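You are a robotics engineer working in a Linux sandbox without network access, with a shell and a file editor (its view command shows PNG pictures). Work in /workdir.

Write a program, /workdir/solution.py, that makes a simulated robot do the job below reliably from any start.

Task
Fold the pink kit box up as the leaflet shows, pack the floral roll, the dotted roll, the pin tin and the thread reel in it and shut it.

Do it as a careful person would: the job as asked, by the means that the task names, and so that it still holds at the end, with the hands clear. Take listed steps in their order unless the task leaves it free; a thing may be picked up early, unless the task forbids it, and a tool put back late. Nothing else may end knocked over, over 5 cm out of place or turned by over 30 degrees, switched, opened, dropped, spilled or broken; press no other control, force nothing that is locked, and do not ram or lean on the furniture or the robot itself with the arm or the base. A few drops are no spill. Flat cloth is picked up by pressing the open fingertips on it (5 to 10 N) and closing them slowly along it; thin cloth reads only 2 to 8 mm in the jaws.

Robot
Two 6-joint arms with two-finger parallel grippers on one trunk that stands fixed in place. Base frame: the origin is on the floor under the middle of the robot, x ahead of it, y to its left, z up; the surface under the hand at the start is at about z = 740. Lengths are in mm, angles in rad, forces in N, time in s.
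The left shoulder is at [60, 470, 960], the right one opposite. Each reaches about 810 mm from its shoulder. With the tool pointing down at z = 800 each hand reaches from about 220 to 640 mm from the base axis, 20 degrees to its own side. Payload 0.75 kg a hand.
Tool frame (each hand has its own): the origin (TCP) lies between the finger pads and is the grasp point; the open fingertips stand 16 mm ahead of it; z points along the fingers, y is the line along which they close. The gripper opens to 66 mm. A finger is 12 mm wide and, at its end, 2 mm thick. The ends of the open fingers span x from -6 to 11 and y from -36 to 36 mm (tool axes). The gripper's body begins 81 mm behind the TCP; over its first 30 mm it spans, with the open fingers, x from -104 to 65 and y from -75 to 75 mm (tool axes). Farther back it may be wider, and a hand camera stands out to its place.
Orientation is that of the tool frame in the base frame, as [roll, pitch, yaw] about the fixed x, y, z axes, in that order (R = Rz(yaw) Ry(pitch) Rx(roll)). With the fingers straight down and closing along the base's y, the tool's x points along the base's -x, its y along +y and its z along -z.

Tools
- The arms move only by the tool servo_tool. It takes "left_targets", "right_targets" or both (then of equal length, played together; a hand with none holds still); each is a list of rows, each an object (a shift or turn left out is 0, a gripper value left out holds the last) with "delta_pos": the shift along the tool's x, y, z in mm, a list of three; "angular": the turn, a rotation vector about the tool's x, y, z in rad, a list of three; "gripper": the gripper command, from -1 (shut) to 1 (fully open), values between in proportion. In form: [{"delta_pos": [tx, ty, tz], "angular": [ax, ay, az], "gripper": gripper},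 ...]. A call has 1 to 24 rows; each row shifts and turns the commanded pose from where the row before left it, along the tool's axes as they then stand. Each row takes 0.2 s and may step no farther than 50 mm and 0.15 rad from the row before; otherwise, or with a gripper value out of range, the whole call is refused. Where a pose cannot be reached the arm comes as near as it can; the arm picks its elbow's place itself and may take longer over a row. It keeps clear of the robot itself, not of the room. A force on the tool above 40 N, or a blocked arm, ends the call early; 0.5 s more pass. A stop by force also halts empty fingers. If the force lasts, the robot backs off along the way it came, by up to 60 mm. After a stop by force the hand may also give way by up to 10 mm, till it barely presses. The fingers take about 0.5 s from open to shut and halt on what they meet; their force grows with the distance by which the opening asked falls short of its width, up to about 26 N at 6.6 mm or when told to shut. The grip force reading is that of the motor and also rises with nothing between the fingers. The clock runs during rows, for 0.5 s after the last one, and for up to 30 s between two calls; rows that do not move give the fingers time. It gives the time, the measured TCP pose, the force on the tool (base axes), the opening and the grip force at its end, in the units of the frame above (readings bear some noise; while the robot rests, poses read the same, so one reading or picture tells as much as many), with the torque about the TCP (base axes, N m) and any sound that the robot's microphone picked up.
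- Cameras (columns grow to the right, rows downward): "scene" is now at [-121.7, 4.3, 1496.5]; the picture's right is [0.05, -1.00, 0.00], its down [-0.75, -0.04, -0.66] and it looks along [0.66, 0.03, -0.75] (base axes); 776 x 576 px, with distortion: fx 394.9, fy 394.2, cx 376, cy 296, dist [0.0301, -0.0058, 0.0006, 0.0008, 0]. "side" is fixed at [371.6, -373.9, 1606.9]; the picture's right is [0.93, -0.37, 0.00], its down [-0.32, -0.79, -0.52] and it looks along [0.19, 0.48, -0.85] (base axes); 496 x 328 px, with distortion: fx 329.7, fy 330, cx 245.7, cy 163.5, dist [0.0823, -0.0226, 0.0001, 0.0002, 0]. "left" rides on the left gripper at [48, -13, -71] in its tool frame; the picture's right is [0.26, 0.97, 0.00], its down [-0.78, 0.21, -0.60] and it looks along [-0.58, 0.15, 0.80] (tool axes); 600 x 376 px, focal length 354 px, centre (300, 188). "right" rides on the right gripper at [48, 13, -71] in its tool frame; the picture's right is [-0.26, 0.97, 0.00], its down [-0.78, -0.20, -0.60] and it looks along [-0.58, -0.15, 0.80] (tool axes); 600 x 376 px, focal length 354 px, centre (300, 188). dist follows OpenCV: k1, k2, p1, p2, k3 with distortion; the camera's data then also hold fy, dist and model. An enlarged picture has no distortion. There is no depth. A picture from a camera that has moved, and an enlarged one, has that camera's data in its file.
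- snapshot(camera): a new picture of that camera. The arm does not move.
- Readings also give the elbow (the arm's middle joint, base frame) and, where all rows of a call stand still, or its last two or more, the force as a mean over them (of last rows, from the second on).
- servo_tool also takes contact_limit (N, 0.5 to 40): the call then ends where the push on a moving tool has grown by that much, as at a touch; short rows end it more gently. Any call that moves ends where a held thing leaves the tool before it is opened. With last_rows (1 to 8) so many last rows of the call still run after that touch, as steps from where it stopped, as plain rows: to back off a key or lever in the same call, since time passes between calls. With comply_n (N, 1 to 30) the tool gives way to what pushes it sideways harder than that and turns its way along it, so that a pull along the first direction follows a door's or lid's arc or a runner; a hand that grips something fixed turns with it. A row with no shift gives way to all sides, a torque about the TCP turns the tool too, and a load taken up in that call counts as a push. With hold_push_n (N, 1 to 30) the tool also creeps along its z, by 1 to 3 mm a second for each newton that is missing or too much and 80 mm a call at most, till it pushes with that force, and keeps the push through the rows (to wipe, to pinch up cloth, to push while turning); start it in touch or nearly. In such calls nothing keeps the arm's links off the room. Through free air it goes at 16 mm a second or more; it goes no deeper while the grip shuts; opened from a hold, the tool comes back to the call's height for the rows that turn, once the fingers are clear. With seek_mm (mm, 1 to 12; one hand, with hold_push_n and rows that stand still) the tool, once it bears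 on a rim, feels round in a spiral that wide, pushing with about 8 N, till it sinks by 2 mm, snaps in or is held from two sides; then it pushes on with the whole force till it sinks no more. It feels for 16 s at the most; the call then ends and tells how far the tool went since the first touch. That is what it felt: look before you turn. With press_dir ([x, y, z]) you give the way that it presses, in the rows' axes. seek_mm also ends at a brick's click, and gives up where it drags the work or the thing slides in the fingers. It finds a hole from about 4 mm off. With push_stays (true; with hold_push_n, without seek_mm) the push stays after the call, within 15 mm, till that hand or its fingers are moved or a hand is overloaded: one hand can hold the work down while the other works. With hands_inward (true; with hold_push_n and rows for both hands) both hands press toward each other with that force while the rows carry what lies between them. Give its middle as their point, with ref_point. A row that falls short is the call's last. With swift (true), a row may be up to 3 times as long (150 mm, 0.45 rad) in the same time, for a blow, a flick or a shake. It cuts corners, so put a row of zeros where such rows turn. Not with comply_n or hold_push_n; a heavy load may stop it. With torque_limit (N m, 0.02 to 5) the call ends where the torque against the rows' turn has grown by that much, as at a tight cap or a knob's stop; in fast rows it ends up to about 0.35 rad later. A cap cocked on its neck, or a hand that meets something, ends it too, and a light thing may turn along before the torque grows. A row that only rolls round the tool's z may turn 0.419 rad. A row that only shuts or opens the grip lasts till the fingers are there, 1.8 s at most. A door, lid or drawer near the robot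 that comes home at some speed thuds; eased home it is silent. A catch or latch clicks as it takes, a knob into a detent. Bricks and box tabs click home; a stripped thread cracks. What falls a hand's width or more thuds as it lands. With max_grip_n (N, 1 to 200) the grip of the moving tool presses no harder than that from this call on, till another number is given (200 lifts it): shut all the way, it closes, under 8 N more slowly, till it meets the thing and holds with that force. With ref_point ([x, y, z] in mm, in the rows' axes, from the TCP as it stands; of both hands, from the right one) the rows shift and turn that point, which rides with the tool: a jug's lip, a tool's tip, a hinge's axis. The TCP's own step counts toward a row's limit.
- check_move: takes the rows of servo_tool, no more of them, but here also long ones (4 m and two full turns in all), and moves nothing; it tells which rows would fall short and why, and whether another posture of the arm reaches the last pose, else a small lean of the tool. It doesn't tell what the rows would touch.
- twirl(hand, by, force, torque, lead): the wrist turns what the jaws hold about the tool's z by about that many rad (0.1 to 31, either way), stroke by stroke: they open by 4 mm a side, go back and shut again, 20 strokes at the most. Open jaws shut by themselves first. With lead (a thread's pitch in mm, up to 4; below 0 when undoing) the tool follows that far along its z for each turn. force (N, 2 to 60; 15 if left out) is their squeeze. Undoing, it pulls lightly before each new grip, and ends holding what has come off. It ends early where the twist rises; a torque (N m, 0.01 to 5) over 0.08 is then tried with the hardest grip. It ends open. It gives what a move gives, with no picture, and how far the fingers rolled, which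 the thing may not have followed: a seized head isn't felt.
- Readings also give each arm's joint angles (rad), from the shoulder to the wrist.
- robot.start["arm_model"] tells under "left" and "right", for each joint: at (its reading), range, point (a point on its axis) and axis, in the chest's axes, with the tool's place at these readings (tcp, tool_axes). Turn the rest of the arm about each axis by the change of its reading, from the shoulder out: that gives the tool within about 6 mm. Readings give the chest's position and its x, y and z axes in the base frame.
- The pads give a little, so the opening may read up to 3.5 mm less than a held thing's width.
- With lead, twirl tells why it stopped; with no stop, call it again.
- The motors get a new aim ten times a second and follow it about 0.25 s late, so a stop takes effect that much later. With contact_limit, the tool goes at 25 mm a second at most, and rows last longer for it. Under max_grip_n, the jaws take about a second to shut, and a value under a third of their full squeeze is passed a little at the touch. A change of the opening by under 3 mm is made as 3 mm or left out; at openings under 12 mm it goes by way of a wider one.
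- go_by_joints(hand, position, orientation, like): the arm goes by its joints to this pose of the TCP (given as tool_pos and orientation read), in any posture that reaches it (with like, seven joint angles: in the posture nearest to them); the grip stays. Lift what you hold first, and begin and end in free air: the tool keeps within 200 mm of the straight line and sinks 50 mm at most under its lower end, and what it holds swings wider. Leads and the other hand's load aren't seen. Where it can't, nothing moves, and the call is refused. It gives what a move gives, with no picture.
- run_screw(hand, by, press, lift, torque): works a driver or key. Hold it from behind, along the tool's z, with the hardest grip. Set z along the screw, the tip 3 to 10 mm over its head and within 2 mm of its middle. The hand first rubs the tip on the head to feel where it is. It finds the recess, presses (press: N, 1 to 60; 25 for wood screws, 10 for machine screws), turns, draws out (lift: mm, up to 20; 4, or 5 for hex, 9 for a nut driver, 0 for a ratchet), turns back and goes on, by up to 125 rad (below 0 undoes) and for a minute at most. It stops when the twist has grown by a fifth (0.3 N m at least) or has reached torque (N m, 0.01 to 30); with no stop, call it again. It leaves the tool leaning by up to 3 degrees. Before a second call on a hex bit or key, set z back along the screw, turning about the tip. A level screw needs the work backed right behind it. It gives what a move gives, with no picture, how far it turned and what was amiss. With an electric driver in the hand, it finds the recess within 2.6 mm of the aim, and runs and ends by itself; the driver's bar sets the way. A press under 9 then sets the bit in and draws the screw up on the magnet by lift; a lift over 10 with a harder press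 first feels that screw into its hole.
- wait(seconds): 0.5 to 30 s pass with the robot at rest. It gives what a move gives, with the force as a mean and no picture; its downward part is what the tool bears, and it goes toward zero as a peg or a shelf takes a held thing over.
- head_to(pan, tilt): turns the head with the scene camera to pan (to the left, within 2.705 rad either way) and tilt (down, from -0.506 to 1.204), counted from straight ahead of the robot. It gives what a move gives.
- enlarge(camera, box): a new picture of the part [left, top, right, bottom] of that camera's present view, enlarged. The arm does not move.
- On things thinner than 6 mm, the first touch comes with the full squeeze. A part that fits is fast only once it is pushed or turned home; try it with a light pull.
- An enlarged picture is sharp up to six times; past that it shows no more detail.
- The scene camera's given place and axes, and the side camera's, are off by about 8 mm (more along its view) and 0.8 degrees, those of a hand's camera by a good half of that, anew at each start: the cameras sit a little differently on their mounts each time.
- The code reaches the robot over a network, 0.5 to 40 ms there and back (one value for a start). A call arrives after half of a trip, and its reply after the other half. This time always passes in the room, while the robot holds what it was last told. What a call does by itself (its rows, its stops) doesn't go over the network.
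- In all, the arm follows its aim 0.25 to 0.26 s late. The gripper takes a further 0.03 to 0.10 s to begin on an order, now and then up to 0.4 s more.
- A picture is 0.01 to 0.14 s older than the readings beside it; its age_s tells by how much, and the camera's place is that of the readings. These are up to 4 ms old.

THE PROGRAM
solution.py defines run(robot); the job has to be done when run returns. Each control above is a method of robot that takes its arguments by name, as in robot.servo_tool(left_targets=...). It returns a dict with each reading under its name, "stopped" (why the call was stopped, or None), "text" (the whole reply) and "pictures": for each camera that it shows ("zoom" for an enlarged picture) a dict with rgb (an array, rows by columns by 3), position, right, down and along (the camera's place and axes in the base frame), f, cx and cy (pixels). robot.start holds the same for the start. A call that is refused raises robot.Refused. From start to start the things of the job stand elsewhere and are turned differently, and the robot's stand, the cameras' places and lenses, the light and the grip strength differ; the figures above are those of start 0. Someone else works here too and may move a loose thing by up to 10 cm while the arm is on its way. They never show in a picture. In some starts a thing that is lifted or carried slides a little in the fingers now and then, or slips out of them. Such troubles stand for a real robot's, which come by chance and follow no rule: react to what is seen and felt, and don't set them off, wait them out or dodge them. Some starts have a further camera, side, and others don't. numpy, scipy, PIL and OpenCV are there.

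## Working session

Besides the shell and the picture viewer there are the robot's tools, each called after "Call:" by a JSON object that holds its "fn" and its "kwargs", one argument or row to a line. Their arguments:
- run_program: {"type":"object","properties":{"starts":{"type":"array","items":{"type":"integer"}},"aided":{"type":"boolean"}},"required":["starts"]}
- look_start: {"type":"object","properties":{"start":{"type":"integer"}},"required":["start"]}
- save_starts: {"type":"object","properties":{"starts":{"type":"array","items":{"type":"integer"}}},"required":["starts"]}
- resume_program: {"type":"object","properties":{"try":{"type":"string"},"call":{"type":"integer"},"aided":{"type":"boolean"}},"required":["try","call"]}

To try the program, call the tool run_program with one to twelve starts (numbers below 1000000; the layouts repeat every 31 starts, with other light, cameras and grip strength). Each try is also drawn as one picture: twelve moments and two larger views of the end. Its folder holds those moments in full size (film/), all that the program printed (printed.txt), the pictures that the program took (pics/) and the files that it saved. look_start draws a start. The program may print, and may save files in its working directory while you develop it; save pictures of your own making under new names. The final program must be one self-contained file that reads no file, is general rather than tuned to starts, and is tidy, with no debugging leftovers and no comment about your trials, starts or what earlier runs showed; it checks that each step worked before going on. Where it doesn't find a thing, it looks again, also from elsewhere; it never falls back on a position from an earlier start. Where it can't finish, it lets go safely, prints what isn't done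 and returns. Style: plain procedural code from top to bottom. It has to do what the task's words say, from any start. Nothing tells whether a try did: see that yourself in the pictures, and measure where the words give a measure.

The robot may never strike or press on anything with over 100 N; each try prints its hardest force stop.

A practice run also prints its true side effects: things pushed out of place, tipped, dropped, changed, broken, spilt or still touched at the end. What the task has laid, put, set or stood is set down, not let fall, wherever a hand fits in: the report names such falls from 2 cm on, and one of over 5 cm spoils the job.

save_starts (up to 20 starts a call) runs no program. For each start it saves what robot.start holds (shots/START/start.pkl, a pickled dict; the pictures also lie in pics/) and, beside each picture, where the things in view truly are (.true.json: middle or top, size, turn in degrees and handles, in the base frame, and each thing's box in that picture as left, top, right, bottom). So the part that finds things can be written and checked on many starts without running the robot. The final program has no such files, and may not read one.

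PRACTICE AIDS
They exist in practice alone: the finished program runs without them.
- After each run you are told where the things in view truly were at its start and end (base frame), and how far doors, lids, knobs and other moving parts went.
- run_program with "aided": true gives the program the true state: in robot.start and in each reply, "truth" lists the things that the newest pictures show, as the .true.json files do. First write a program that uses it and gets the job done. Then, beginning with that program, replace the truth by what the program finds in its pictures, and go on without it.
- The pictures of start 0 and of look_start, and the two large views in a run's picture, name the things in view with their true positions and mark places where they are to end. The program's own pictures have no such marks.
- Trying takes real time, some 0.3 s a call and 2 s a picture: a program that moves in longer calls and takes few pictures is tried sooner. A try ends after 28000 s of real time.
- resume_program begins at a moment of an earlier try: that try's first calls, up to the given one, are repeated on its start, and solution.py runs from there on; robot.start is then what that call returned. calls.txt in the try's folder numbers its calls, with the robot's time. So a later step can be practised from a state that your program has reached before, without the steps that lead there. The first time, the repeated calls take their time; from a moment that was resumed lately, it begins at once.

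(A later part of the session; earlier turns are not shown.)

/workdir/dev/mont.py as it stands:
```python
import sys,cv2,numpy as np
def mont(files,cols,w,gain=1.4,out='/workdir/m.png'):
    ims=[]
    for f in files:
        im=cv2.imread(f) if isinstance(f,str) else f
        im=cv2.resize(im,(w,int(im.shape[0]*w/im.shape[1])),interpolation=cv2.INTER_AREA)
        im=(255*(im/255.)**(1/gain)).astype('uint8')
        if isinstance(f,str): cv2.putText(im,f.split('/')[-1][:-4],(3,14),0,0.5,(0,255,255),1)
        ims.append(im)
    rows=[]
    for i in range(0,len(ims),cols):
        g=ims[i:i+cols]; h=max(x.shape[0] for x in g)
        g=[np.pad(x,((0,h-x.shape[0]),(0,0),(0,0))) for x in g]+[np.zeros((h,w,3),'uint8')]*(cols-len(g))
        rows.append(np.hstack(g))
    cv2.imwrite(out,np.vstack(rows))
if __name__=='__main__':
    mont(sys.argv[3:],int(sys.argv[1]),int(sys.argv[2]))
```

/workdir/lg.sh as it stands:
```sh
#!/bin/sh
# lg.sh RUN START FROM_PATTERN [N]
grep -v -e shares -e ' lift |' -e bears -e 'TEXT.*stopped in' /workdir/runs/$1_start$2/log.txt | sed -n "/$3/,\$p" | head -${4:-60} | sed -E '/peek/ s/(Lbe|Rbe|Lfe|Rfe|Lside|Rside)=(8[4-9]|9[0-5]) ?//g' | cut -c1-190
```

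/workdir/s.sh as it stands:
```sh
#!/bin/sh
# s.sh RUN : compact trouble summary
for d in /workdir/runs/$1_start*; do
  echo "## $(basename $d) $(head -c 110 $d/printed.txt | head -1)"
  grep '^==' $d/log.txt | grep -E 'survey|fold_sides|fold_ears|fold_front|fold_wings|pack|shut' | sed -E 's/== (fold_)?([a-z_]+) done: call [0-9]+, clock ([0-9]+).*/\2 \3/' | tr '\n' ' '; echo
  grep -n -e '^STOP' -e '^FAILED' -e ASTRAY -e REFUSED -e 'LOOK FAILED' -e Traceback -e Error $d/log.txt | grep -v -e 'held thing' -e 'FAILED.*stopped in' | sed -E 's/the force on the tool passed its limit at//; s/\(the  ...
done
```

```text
truly, at the end (base frame, mm): pink kit box middle [380.0, 44.0, 741.0], turned 1.0 degrees; floral roll middle [436.0, 47.0, 757.0], turned 0.0 degrees; pink kit box inside top [380.0, 46.0, 743.0], turned 1.0 degrees; dotted roll middle [320.0, 45.0, 757.0], turned -179.0 degrees; pin tin middle [379.0, 28.0, 753.0], turned -179.0 degrees; thread reel middle [379.0, 87.0, 760.0], turned -119.0 degrees; pink kit box wall top middle [381.0, -30.0, 786.0], turned to 94.8 degrees (shut 90.0, open 0.0); pink kit box left front ear middle [308.0, -31.0, 764.0], turned to 89.6 degrees (shut 90.0, open 0.0); pink kit box front wall middle [381.0, -33.0, 764.0], turned to 89.4 degrees (shut 90.0, open 0.0); pink kit box inner wall middle [381.0, -26.0, 764.0], turned to 84.2 degrees (shut 90.0, open 0.0); pink kit box lid flap middle [381.0, -21.0, 762.0], turned to 84.4 degrees (shut 90.0, open 0.0); pink kit box left back ear middle [302.0, 116.0, 764.0], turned to 89.4 degrees (shut 90.0, open 0.0); pink kit box back wall middle [378.0, 122.0, 764.0], turned to 87.4 degrees (shut 90.0, open 0.0); pink kit box right front ear middle [453.0, -28.0, 763.0], turned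 to 89.6 degrees (shut 90.0, open 0.0); pink kit box right back ear middle [454.0, 118.0, 763.0], turned to 90.1 degrees (shut 90.0, open 0.0); pink kit box left side middle [278.0, 42.0, 764.0], turned to 89.8 degrees (shut 90.0, open 0.0)
truly, parts that move: pink kit box front wall turns from 90 (shut) to 0 (open) degrees: -0 at the start, -0.1 to 92.6 on the way, 89.4 at the end; pink kit box wall top turns from 90 (shut) to 0 (open) degrees: -0 at the start, -0 to 94.9 on the way, 94.8 at the end; pink kit box inner wall turns from 90 (shut) to 0 (open) degrees: 0 at the start, 0 to 113.5 on the way, 84.2 at the end; pink kit box right front ear turns from 90 (shut) to 0 (open) degrees: -0 at the start, -7.6 to 149.9 on the way, 89.6 at the end; pink kit box right side turns from 90 (shut) to 0 (open) degrees: 0 at the start, 0 to 138.1 on the way, 91.4 at the end; pink kit box left front ear turns from 90 (shut) to 0 (open) degrees: -0 at the start, -7.5 to 148.9 on the way, 89.6 at the end; pink kit box left side turns from 90 (shut) to 0 (open) degrees: 0 at the start, 0 to 138 on the way, 89.8 at the end; pink kit box back wall turns from 90 (shut) to 0 (open) degrees: -0 at the start, -0.8 to 90.7 on the way, 87.4 at the end
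The box is folded, packed and shut.

start 45: the program ran to its end; ended at 1066 s after 568 calls; force stops 0; side effects: none; picture: runs/076_start45/film.png
truly, at the start (base frame, mm): pink kit box middle [453.0, 217.0, 741.0], turned 26.0 degrees; floral roll middle [466.0, -114.0, 754.0], turned -122.0 degrees; pink kit box inside top [453.0, 219.0, 743.0], turned 26.0 degrees; dotted roll middle [519.0, -252.0, 754.0], turned -66.0 degrees; pin tin middle [310.0, -195.0, 750.0], turned -103.0 degrees; thread reel middle [372.0, -101.0, 757.0], turned 172.0 degrees; pink kit box left side middle [341.0, 164.0, 741.0], turned to 0.0 degrees (shut 90.0, open 0.0); pink kit box left front ear middle [386.0, 72.0, 741.0], turned to -0.0 degrees (shut 90.0, open 0.0); pink kit box left back ear middle [299.0, 253.0, 741.0], turned to 0.0 degrees (shut 90.0, open 0.0); pink kit box front wall middle [496.0, 128.0, 741.0], turned to -0.0 degrees (shut 90.0, open 0.0); pink kit box wall top middle [508.0, 104.0, 741.0], turned to -0.0 degrees (shut 90.0, open 0.0); pink kit box back wall middle [410.0, 307.0, 741.0], turned to -0.0 degrees (shut 90.0, open 0.0); pink kit box inner wall middle [519.0, 82.0, 741.0], turned to 0.0 degrees (shut 90.0, open 0.0); pink kit box left lid wing middle [266.0, 345.0, 741.0], turned to 0.0 degrees (shut 90.0, open 0.0); pink kit box lid middle [370.0, 392.0, 741.0], turned to 0.0 degrees (shut 90.0, open 0.0); pink kit box right side middle [565.0, 271.0, 741.0], turned to 0.0 degrees (shut 90.0, open 0.0)
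truly, at the end (base frame, mm): pink kit box middle [398.0, 56.0, 741.0], turned 1.0 degrees; floral roll middle [455.0, 63.0, 757.0], turned 1.0 degrees; pink kit box inside top [398.0, 58.0, 743.0], turned 1.0 degrees; dotted roll middle [339.0, 57.0, 757.0], turned 2.0 degrees; pin tin middle [400.0, 37.0, 753.0], turned 1.0 degrees; thread reel middle [396.0, 101.0, 760.0], turned -158.0 degrees; pink kit box left front ear middle [325.0, -18.0, 764.0], turned to 89.6 degrees (shut 90.0, open 0.0); pink kit box wall top middle [398.0, -17.0, 786.0], turned to 94.9 degrees (shut 90.0, open 0.0); pink kit box left back ear middle [321.0, 129.0, 764.0], turned to 89.4 degrees (shut 90.0, open 0.0); pink kit box front wall middle [398.0, -21.0, 764.0], turned to 89.4 degrees (shut 90.0, open 0.0); pink kit box back wall middle [397.0, 134.0, 764.0], turned to 87.3 degrees (shut 90.0, open 0.0); pink kit box inner wall middle [398.0, -14.0, 764.0], turned to 84.2 degrees (shut 90.0, open 0.0); pink kit box lid flap middle [398.0, -9.0, 766.0], turned to 85.8 degrees (shut 90.0, open 0.0); pink kit box right front ear middle [471.0, -16.0, 764.0], turned to 89.6 degrees (shut 90.0, open 0.0); pink kit box right back ear middle [472.0, 131.0, 763.0], turned to 89.4 degrees (shut 90.0, open 0.0); pink kit box left lid wing middle [304.0, 60.0, 768.0], turned to 100.7 degrees (shut 90.0, open 0.0)
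truly, parts that move: pink kit box left side turns from 90 (shut) to 0 (open) degrees: 0 at the start, 0 to 140 on the way, 89.8 at the end; pink kit box left front ear turns from 90 (shut) to 0 (open) degrees: -0 at the start, -12.2 to 143 on the way, 89.6 at the end; pink kit box left back ear turns from 90 (shut) to 0 (open) degrees: 0 at the start, -12.2 to 156.8 on the way, 89.4 at the end; pink kit box front wall turns from 90 (shut) to 0 (open) degrees: -0 at the start, -0.1 to 93.1 on the way, 89.4 at the end; pink kit box wall top turns from 90 (shut) to 0 (open) degrees: -0 at the start, -0 to 94.9 on the way, 94.9 at the end; pink kit box back wall turns from 90 (shut) to 0 (open) degrees: -0 at the start, -0.5 to 90.7 on the way, 87.3 at the end; pink kit box inner wall turns from 90 (shut) to 0 (open) degrees: 0 at the start, -0.1 to 111.1 on the way, 84.2 at the end; pink kit box left lid wing turns from 90 (shut) to 0 (open) degrees: 0 at the start, 0 to 169.1 on the way, 100.7 at the end
The box is folded, packed and shut.

start 46: the program ran to its end; ended at 751 s after 387 calls; force stops 0; side effects: kit box lid is still touched; picture: runs/076_start46/film.png
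truly, at the start (base frame, mm): pink kit box middle [334.0, 178.0, 741.0], turned 23.0 degrees; floral roll middle [436.0, -90.0, 754.0], turned 105.0 degrees; pink kit box inside top [334.0, 180.0, 743.0], turned 23.0 degrees; dotted roll middle [411.0, -193.0, 754.0], turned -160.0 degrees; pin tin middle [274.0, -190.0, 750.0], turned -102.0 degrees; thread reel middle [286.0, -54.0, 757.0], turned -148.0 degrees; pink kit box right side middle [449.0, 226.0, 741.0], turned to 0.0 degrees (shut 90.0, open 0.0); pink kit box front wall middle [373.0, 87.0, 741.0], turned to -0.0 degrees (shut 90.0, open 0.0); pink kit box back wall middle [296.0, 270.0, 741.0], turned to -0.0 degrees (shut 90.0, open 0.0); pink kit box right front ear middle [488.0, 132.0, 741.0], turned to -0.0 degrees (shut 90.0, open 0.0); pink kit box wall top middle [383.0, 63.0, 741.0], turned to -0.0 degrees (shut 90.0, open 0.0); pink kit box right back ear middle [410.0, 317.0, 741.0], turned to 0.0 degrees (shut 90.0, open 0.0); pink kit box inner wall middle [393.0, 39.0, 741.0], turned to 0.0 degrees (shut 90.0, open 0.0); pink kit box left side middle [220.0, 130.0, 741.0], turned to 0.0 degrees (shut 90.0, open 0.0); pink kit box left front ear middle [259.0, 36.0, 741.0], turned to -0.0 degrees (shut 90.0, open 0.0); pink kit box left back ear middle [182.0, 221.0, 741.0], turned to 0.0 degrees (shut 90.0, open 0.0)
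truly, at the end (base frame, mm): pink kit box middle [519.0, 512.0, 975.0], turned 88.0 degrees; floral roll middle [493.0, -200.0, 754.0], turned 179.0 degrees; dotted roll middle [411.0, -324.0, 754.0], turned 179.0 degrees; pin tin middle [274.0, -190.0, 750.0], turned -102.0 degrees; thread reel middle [350.0, -237.0, 757.0], turned -119.0 degrees; pink kit box left lid wing middle [322.0, 446.0, 894.0], turned to 66.9 degrees (shut 90.0, open 0.0); pink kit box lid middle [326.0, 504.0, 981.0], turned to -3.0 degrees (shut 90.0, open 0.0); pink kit box lid flap middle [237.0, 504.0, 982.0], turned to 0.1 degrees (shut 90.0, open 0.0); pink kit box left back ear middle [448.0, 454.0, 919.0], turned to 91.5 degrees (shut 90.0, open 0.0); pink kit box back wall middle [420.0, 505.0, 980.0], turned to -1.9 degrees (shut 90.0, open 0.0); pink kit box right lid wing middle [325.0, 551.0, 1085.0], turned to 0.1 degrees (shut 90.0, open 0.0); pink kit box right back ear middle [450.0, 518.0, 1056.0], turned to 91.1 degrees (shut 90.0, open 0.0); pink kit box left side middle [520.0, 449.0, 892.0], turned to 89.4 degrees (shut 90.0, open 0.0); pink kit box right side middle [522.0, 533.0, 1076.0], turned to 91.7 degrees (shut 90.0, open 0.0); pink kit box left front ear middle [593.0, 466.0, 915.0], turned to 89.6 degrees (shut 90.0, open 0.0); pink kit box inner wall middle [591.0, 497.0, 981.0], turned to 88.0 degrees (shut 90.0, open 0.0)
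truly, parts that move: pink kit box right side turns from 90 (shut) to 0 (open) degrees: 0 at the start, 0 to 141 on the way, 91.7 at the end; pink kit box front wall turns from 90 (shut) to 0 (open) degrees: -0 at the start, -0.1 to 91.4 on the way, 89.4 at the end; pink kit box back wall turns from 90 (shut) to 0 (open) degrees: -0 at the start, -2 to 0.2 on the way, -1.9 at the end; pink kit box right front ear turns from 90 (shut) to 0 (open) degrees: -0 at the start, -13.8 to 148.4 on the way, 89.6 at the end; pink kit box wall top turns from 90 (shut) to 0 (open) degrees: -0 at the start, -0 to 91.3 on the way, 91.1 at the end; pink kit box right back ear turns from 90 (shut) to 0 (open) degrees: 0 at the start, -13.8 to 153 on the way, 91.1 at the end; pink kit box inner wall turns from 90 (shut) to 0 (open) degrees: 0 at the start, 0 to 111.2 on the way, 88 at the end; pink kit box left side turns from 90 (shut) to 0 (open) degrees: 0 at the start, 0 to 140 on the way, 89.4 at the end
Gave up, as the box could not be made out. Not done: folding the lid's wings and flap, packing the things, shutting the lid.

start 48: the program ran to its end; ended at 1065 s after 536 calls; force stops 0; side effects: none; picture: runs/076_start48/film.png
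truly, at the start (base frame, mm): pink kit box middle [340.0, 295.0, 741.0], turned -19.0 degrees; floral roll middle [448.0, 28.0, 754.0], turned -97.0 degrees; pink kit box inside top [340.0, 297.0, 743.0], turned -19.0 degrees; dotted roll middle [428.0, -77.0, 754.0], turned 6.0 degrees; pin tin middle [329.0, -104.0, 750.0], turned -64.0 degrees; thread reel middle [261.0, -6.0, 757.0], turned -179.0 degrees; pink kit box inner wall middle [291.0, 153.0, 741.0], turned to 0.0 degrees (shut 90.0, open 0.0); pink kit box right front ear middle [424.0, 159.0, 741.0], turned to -0.0 degrees (shut 90.0, open 0.0); pink kit box wall top middle [299.0, 177.0, 741.0], turned to -0.0 degrees (shut 90.0, open 0.0); pink kit box front wall middle [308.0, 201.0, 741.0], turned to -0.0 degrees (shut 90.0, open 0.0); pink kit box right side middle [457.0, 255.0, 741.0], turned to 0.0 degrees (shut 90.0, open 0.0); pink kit box left front ear middle [189.0, 239.0, 741.0], turned to -0.0 degrees (shut 90.0, open 0.0); pink kit box left side middle [222.0, 335.0, 741.0], turned to 0.0 degrees (shut 90.0, open 0.0); pink kit box back wall middle [372.0, 389.0, 741.0], turned to -0.0 degrees (shut 90.0, open 0.0); pink kit box right back ear middle [489.0, 349.0, 741.0], turned to 0.0 degrees (shut 90.0, open 0.0); pink kit box left back ear middle [254.0, 428.0, 741.0], turned to 0.0 degrees (shut 90.0, open 0.0)
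truly, at the end (base frame, mm): pink kit box middle [379.0, 44.0, 741.0], turned -1.0 degrees; floral roll middle [436.0, 48.0, 757.0], turned -1.0 degrees; pink kit box inside top [379.0, 46.0, 743.0], turned -1.0 degrees; dotted roll middle [320.0, 47.0, 757.0], turned 0.0 degrees; pin tin middle [379.0, 30.0, 753.0], turned -1.0 degrees; thread reel middle [382.0, 86.0, 760.0], turned -58.0 degrees; pink kit box wall top middle [378.0, -29.0, 786.0], turned to 94.9 degrees (shut 90.0, open 0.0); pink kit box left front ear middle [305.0, -28.0, 764.0], turned to 89.6 degrees (shut 90.0, open 0.0); pink kit box front wall middle [378.0, -33.0, 764.0], turned to 89.4 degrees (shut 90.0, open 0.0); pink kit box inner wall middle [378.0, -25.0, 764.0], turned to 84.2 degrees (shut 90.0, open 0.0); pink kit box lid flap middle [378.0, -21.0, 762.0], turned to 84.4 degrees (shut 90.0, open 0.0); pink kit box left back ear middle [304.0, 119.0, 764.0], turned to 89.6 degrees (shut 90.0, open 0.0); pink kit box back wall middle [380.0, 122.0, 764.0], turned to 87.4 degrees (shut 90.0, open 0.0); pink kit box right front ear middle [451.0, -30.0, 763.0], turned to 89.6 degrees (shut 90.0, open 0.0); pink kit box right back ear middle [456.0, 117.0, 763.0], turned to 89.5 degrees (shut 90.0, open 0.0); pink kit box left side middle [278.0, 46.0, 764.0], turned to 89.8 degrees (shut 90.0, open 0.0)
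truly, parts that move: pink kit box inner wall turns from 90 (shut) to 0 (open) degrees: 0 at the start, 0 to 113.3 on the way, 84.2 at the end; pink kit box right front ear turns from 90 (shut) to 0 (open) degrees: -0 at the start, -11.2 to 144.5 on the way, 89.6 at the end; pink kit box wall top turns from 90 (shut) to 0 (open) degrees: -0 at the start, -0 to 95 on the way, 94.9 at the end; pink kit box front wall turns from 90 (shut) to 0 (open) degrees: -0 at the start, -0.1 to 90.8 on the way, 89.4 at the end; pink kit box right side turns from 90 (shut) to 0 (open) degrees: 0 at the start, 0 to 139.8 on the way, 91.5 at the end; pink kit box left front ear turns from 90 (shut) to 0 (open) degrees: -0 at the start, -8.8 to 141.3 on the way, 89.6 at the end; pink kit box left side turns from 90 (shut) to 0 (open) degrees: 0 at the start, 0 to 138.6 on the way, 89.8 at the end; pink kit box back wall turns from 90 (shut) to 0 (open) degrees: -0 at the start, -0.8 to 90.6 on the way, 87.4 at the end
The box is folded, packed and shut.

start 49: the program ran to its end; ended at 1102 s after 575 calls; force stops 0; side effects: none; picture: runs/076_start49/film.png
truly, at the start (base frame, mm): pink kit box middle [384.0, 213.0, 741.0], turned 9.0 degrees; floral roll middle [419.0, -18.0, 754.0], turned -70.0 degrees; pink kit box inside top [383.0, 214.0, 743.0], turned 9.0 degrees; dotted roll middle [469.0, -130.0, 754.0], turned -56.0 degrees; pin tin middle [337.0, -97.0, 750.0], turned -97.0 degrees; thread reel middle [272.0, -6.0, 757.0], turned -178.0 degrees; pink kit box front wall middle [398.0, 114.0, 741.0], turned to -0.0 degrees (shut 90.0, open 0.0); pink kit box wall top middle [402.0, 89.0, 741.0], turned to -0.0 degrees (shut 90.0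, open 0.0); pink kit box left side middle [261.0, 194.0, 741.0], turned to 0.0 degrees (shut 90.0, open 0.0); pink kit box back wall middle [369.0, 311.0, 741.0], turned to -0.0 degrees (shut 90.0, open 0.0); pink kit box inner wall middle [406.0, 64.0, 741.0], turned to 0.0 degrees (shut 90.0, open 0.0); pink kit box left front ear middle [276.0, 94.0, 741.0], turned to -0.0 degrees (shut 90.0, open 0.0); pink kit box right side middle [506.0, 231.0, 741.0], turned to 0.0 degrees (shut 90.0, open 0.0); pink kit box right front ear middle [521.0, 130.0, 741.0], turned to -0.0 degrees (shut 90.0, open 0.0); pink kit box left back ear middle [246.0, 292.0, 741.0], turned to 0.0 degrees (shut 90.0, open 0.0); pink kit box right back ear middle [492.0, 329.0, 741.0], turned to 0.0 degrees (shut 90.0, open 0.0)
truly, at the end (base frame, mm): pink kit box middle [394.0, 50.0, 741.0], turned -2.0 degrees; floral roll middle [454.0, 56.0, 757.0], turned -2.0 degrees; pink kit box inside top [394.0, 52.0, 743.0], turned -2.0 degrees; dotted roll middle [334.0, 55.0, 757.0], turned -2.0 degrees; pin tin middle [392.0, 35.0, 753.0], turned -2.0 degrees; thread reel middle [397.0, 95.0, 760.0], turned -149.0 degrees; pink kit box wall top middle [391.0, -24.0, 786.0], turned to 94.2 degrees (shut 90.0, open 0.0); pink kit box left front ear middle [318.0, -20.0, 764.0], turned to 89.6 degrees (shut 90.0, open 0.0); pink kit box left back ear middle [321.0, 126.0, 764.0], turned to 89.4 degrees (shut 90.0, open 0.0); pink kit box front wall middle [391.0, -27.0, 764.0], turned to 89.4 degrees (shut 90.0, open 0.0); pink kit box inner wall middle [391.0, -20.0, 764.0], turned to 85.3 degrees (shut 90.0, open 0.0); pink kit box back wall middle [397.0, 127.0, 764.0], turned to 87.4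 degrees (shut 90.0, open 0.0); pink kit box lid flap middle [392.0, -15.0, 762.0], turned to 83.8 degrees (shut 90.0, open 0.0); pink kit box right front ear middle [463.0, -26.0, 763.0], turned to 89.6 degrees (shut 90.0, open 0.0); pink kit box right back ear middle [473.0, 120.0, 763.0], turned to 89.5 degrees (shut 90.0, open 0.0); pink kit box left lid wing middle [301.0, 59.0, 766.0], turned to 100.3 degrees (shut 90.0, open 0.0)
truly, parts that move: pink kit box front wall turns from 90 (shut) to 0 (open) degrees: -0 at the start, -0.1 to 90.6 on the way, 89.4 at the end; pink kit box wall top turns from 90 (shut) to 0 (open) degrees: -0 at the start, -0 to 94.9 on the way, 94.2 at the end; pink kit box left side turns from 90 (shut) to 0 (open) degrees: 0 at the start, 0 to 140.6 on the way, 89.8 at the end; pink kit box back wall turns from 90 (shut) to 0 (open) degrees: -0 at the start, -0.9 to 90.6 on the way, 87.4 at the end; pink kit box inner wall turns from 90 (shut) to 0 (open) degrees: 0 at the start, 0 to 113.6 on the way, 85.3 at the end; pink kit box left front ear turns from 90 (shut) to 0 (open) degrees: -0 at the start, -12.9 to 147.5 on the way, 89.6 at the end; pink kit box right side turns from 90 (shut) to 0 (open) degrees: 0 at the start, 0 to 139.7 on the way, 91.6 at the end; pink kit box right front ear turns from 90 (shut) to 0 (open) degrees: -0 at the start, -11 to 141.6 on the way, 89.6 at the end
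The box is folded, packed and shut.
```

```bash
cd /workdir; ./s.sh 076 6 | grep -v '^survey'; ./lg.sh 076 46 'fold_front done' 30 | grep -v TEXT | cut -c1-120;  ./lg.sh 076 67 'fold_sides done' 30 | grep -v TEXT | cut -c1-120 | tail -n +6 | head -14
```

```text
## 076_start41 The box is folded, packed and shut.
34:STOP stopped in row 8 (left hand):  45 N 
226:STOP stopped in row 7 (left hand):  50 N 
## 076_start42 The box is folded, packed and shut.
## 076_start43 The box is folded, packed and shut.
214:STOP stopped in row 5 (left hand):  45 N 
## 076_start44 The box is folded, packed and shut.
## 076_start45 The box is folded, packed and shut.
## 076_start46 Gave up, as the box could not be made out. Not done: folding the lid's wings and flap, packing the things, shu
241:LOOK FAILED 0
244:LOOK FAILED 1
247:LOOK FAILED 2
## 076_start48 The box is folded, packed and shut.
## 076_start49 The box is folded, packed and shut.
## 076_start67 Gave up, as the right back ear would not stay in. Not done: turning the ears in, folding the front wall, foldi
125:FAILED slide_box no card between the fingers
174:ASTRAY right [490.7 -25.8 817.3] [485.2 -20.1 774.1]
175:FAILED fold_ear the arm did not follow
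180:ASTRAY right [487.3 -25.2 811.5] [484.8 -19.7 774.1]
181:FAILED fold_ear the arm did not follow
185:ASTRAY right [488.  -26.8 813.7] [484.6 -20.1 774.1]
## 076_start68 The box is folded, packed and shut.
73:STOP stopped in row 4 (left hand):  45 N 
== fold_front done: call 341, clock 675, real 1345 | front=90 top=85 inner=94 Lside=88 Lfe=90 Lbe=91 Rside=91 Rfe=90 Rbe
stroke left lid wing from 0 goal 137 cost 1.3 at 0
   grazing -2.5
   bite 51.8 | t-2.5 w48.8 g9 l4 z30 I(0.8 0.0) foot 0.6
   top 43.8 | t43.3 w35.1 g0 l9 z25 I(1.2 -0.7) foot 0.6
     peek c351 Lwg=8 
  c355 t702 box 413 60 0.2 (-2 +1 +0) top=85(91!) Lwg=8(8)
stroke left lid wing from 8 goal 137 cost 1.4 at -1
   bite 51.3 | t-1.9 w49.1 g4 l3 z25 I(1.3 0.0) foot 0.7
   top 42.8 | t43.3 w40.6 g9 l10 z31 I(1.4 -0.6) foot 0.7
     peek c364 Lwg=69 
  c368 t723 box 417 59 -0.5 (-2 +1 +0) top=85(91!) Lwg=34(33)
stroke left lid wing from 34 goal 137 cost 1.3 at 0
   bite 53.2 | t-2.2 w51.5 g6 l-3 z24 I(-0.6 0.2) foot 0.6
   top 27.9 | t42.4 w20.3 g0 l3 z28 I(0.0 -0.6) foot 0.6
     peek c375 Lwg=124 
LOOK FAILED 0
LOOK FAILED 1
LOOK FAILED 2
clamp left side cost 0.7 24 -1
   card 2.1 [0.9 1.1 0.2]
ear left back ear goal 144 cost 1.0 lean 30
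     peek c245 Lbe=150 Lfe=-10 Lside=82 Rbe=-3
  c249 t487 box 397 63 -0.5 (+4 +1 +0) Lfe=-0(-10!) Lbe=88(90)
clamp right side cost 10.5 24 -1
ASTRAY right [490.7 -25.8 817.3] [485.2 -20.1 774.1]
FAILED fold_ear the arm did not follow
  c260 t510 box 397 63 -0.4 (+4 +1 +1) Lfe=-0(-10!) Rside=72 Rbe=-4
clamp right side cost 10.5 24 -1
ASTRAY right [487.3 -25.2 811.5] [484.8 -19.7 774.1]
FAILED fold_ear the arm did not follow
  c269 t526 box 397 63 -0.3 (+4 +1 +1) Lfe=-0(-10!) Rside=72 Rbe=-3
clamp right side cost 10.5 24 -1
```

```bash
cd /workdir; ls runs/076_start46/pics | grep png | tail -9 | tr '\n' ' '; sed -n '371,380p' runs/076_start46/calls.txt | tr '\n' ';'; python3 dev/mont.py 3 460 $(ls runs/076_start46/pics/*.png | tail -9 | head -3) $(ls runs/075_start39/pics/*.png | tail -9 | head -3)
```

```text
427_zoom.png 428_left.png 429_zoom.png 430_zoom.png 431_left.png 433_zoom.png 434_zoom.png 435_left.png 436_zoom.png 371 728.2 s servo_tool;372 729.6 s servo_tool;373 731.4 s servo_tool;374 734.7 s servo_tool;375 734.8 s enlarge;376 736.2 s servo_tool;377 741.6 s servo_tool;378 741.6 s enlarge;379 741.7 s snapshot;380 743.0 s enlarge;
```

View /workdir/m.png

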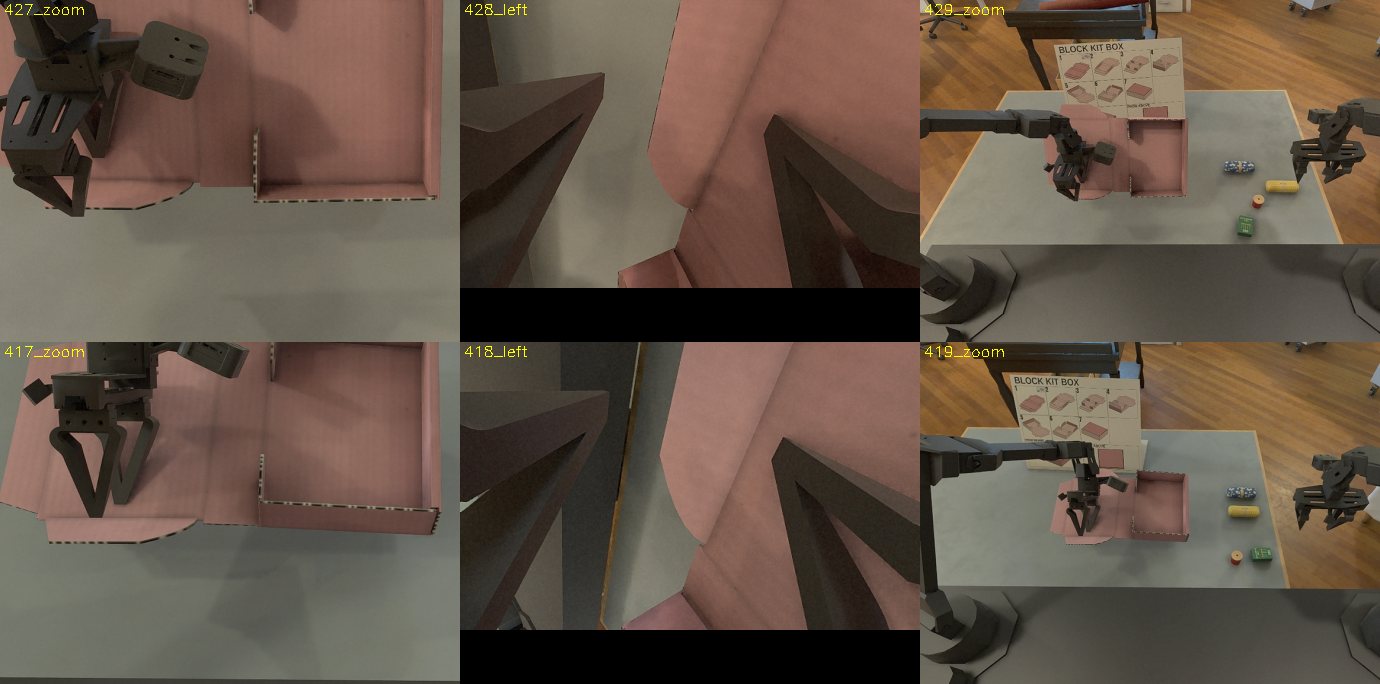

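```bash
cd /workdir; grep '^==' runs/076_start68/log.txt | sed -E 's/ done: call//; s/, real.*//' | tr '\n' ';'; echo; grep -c '^stroke' runs/076_start*/log.txt | sed 's/.*start//; s/.log.txt//' | tr '\n' ' '; echo; grep -E -e '^(stroke|fold over|slide|FAILED|shift)' runs/076_start68/log.txt | sed -E 's/ goal.*//; s/ cost.*//' | tr '\n' ';' | cut -c1-1500
```

```text
== survey 45, clock 83;== side1 101, clock 184;== side2 139, clock 240;== side2 207, clock 387;== side2 207, clock 387;== fold_sides 209, clock 393;== fold_ears 276, clock 564;== raised2 303, clock 628;== raised3 345, clock 688;== raised4 485, clock 827;== raised5 625, clock 966;== fold_front 765, clock 1106;== fold_wings 893, clock 1339;== pack 943, clock 1432;== lifted 954, clock 1457;== half 960, clock 1474;== shut_lid 988, clock 1519;
41:16 42:13 43:14 44:14 45:18 46:12 48:14 49:18 67:8 68:16 
stroke right side from 0;stroke right side from 8;stroke right side from 29;stroke right side from 54;stroke left side from 0;stroke left side from 22;FAILED stroke stopped in row 4 (left hand): the force on the tool passed its limit at 45 N (the readings are from after the stop); the commanded pose is now the measured one;stroke left side from 22;shift thread reel right;shift pin tin right;shift floral roll right;shift dotted roll right;slide;stroke left side from 40;stroke wall top from 0;slide;stroke left lid wing from 0;stroke left lid wing from 4;stroke left lid wing from 32;fold over left lid wing from 62;stroke right lid wing from 0;stroke right lid wing from 27;fold over right lid wing from 62;stroke lid flap from 1;stroke lid flap from 26;shift floral roll right;shift dotted roll right;shift pin tin right;shift thread reel right;
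```

```bash
cd /workdir/src; wc -l *.py | tail -30; grep -n "^def " e_fold.py f_two.py g_lid.py y_run.py
```

```text
   407 a_core.py
   127 b_box.py
  1905 built.py
   329 c_see.py
   266 d_things.py
    77 dry.py
   303 e_fold.py
     5 ed.py
   247 f_two.py
   124 g_lid.py
     9 ld.py
    11 mk.py
    13 o1.py
    11 o2.py
    11 o3.py
    17 o4.py
    18 o5.py
     6 t1.py
    42 x1.py
    42 x2.py
    64 x3.py
    10 x4.py
    17 x5.py
    34 y_run.py
    67 z_dbg.py
  4162 total
e_fold.py:7:def inner_tip(side, w, t):
e_fold.py:11:def stance(side, foot, az, t, w, press=0., pull=0., width=None):
e_fold.py:17:def footing(h, side, az, t):
e_fold.py:23:def reach_of(name):
e_fold.py:29:def choose_foot(h, name, inside, stances, shunned=()):
e_fold.py:42:def stand_on(h, side, foot, az, t, w):
e_fold.py:55:def grazing_tilt(h, side, foot, az, w):
e_fold.py:65:def bear_down(h, side, foot, az, t, w):
e_fold.py:72:def step_off(h, side, foot, az, tries=2):
e_fold.py:91:def edge_from_foot(length, d, a, t):
e_fold.py:98:def stroke(h, name, goal, hold, shunned):
e_fold.py:149:def fold_over(h, name, goal, hold, shunned):
e_fold.py:174:def raise_panel(name, least, best):
e_fold.py:201:def side_grip(name, v, r, lean, flip, angle=None, box=None):
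e_fold.py:209:def grip_card(h, above, goal):
e_fold.py:220:def slides(station):
e_fold.py:233:def slide_is_clear(boxes):
e_fold.py:245:def slide_box(station):
e_fold.py:271:def bring_to_station(slack=18, aside=0):
e_fold.py:285:def fold_sides():
f_two.py:3:def clamp_side(h, name, v, leans, force=18., flips=(1, -1)):
f_two.py:17:def ear_path(name, R, angles):
f_two.py:28:def sweep_ear(h, name, goal):
f_two.py:47:def fold_ear(name, least, best):
f_two.py:61:def fold_ears():
f_two.py:83:def straddle(v, z, lean, w, finger, force=(0, 0), width=None, u=-22):
f_two.py:90:def hold_base():
f_two.py:99:def scoop_front():
f_two.py:113:def roll_step(wall, roll, lean, radius, squeeze):
f_two.py:128:def pinch(lean, w=10, width=None, force=(2, 0)):
f_two.py:133:def roll_in():
f_two.py:161:def on_wall_top(v, z, force=0):
f_two.py:167:def press_wall_top(v):
f_two.py:191:def lock_front():
f_two.py:212:def fold_front():
f_two.py:240:def fold_wings():
g_lid.py:3:def flap_grip(grip, wall, lid, r=20, width=None):
g_lid.py:11:def lid_push(wall, lid, r, force, lean):
g_lid.py:18:def corner_grip(lid, r=52, lean=None, w=None, force=3.):
g_lid.py:28:def front_finger(v, z, lean=58, force=(0, 0)):
g_lid.py:34:def hold_front():
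g_lid.py:40:def lift_lid():
g_lid.py:53:def swing_lid():
g_lid.py:70:def tuck_flap():
g_lid.py:89:def press_lid():
g_lid.py:98:def close_lid():
g_lid.py:113:def shut_lid():
y_run.py:3:def begin(robot):
y_run.py:22:def run(robot):
```

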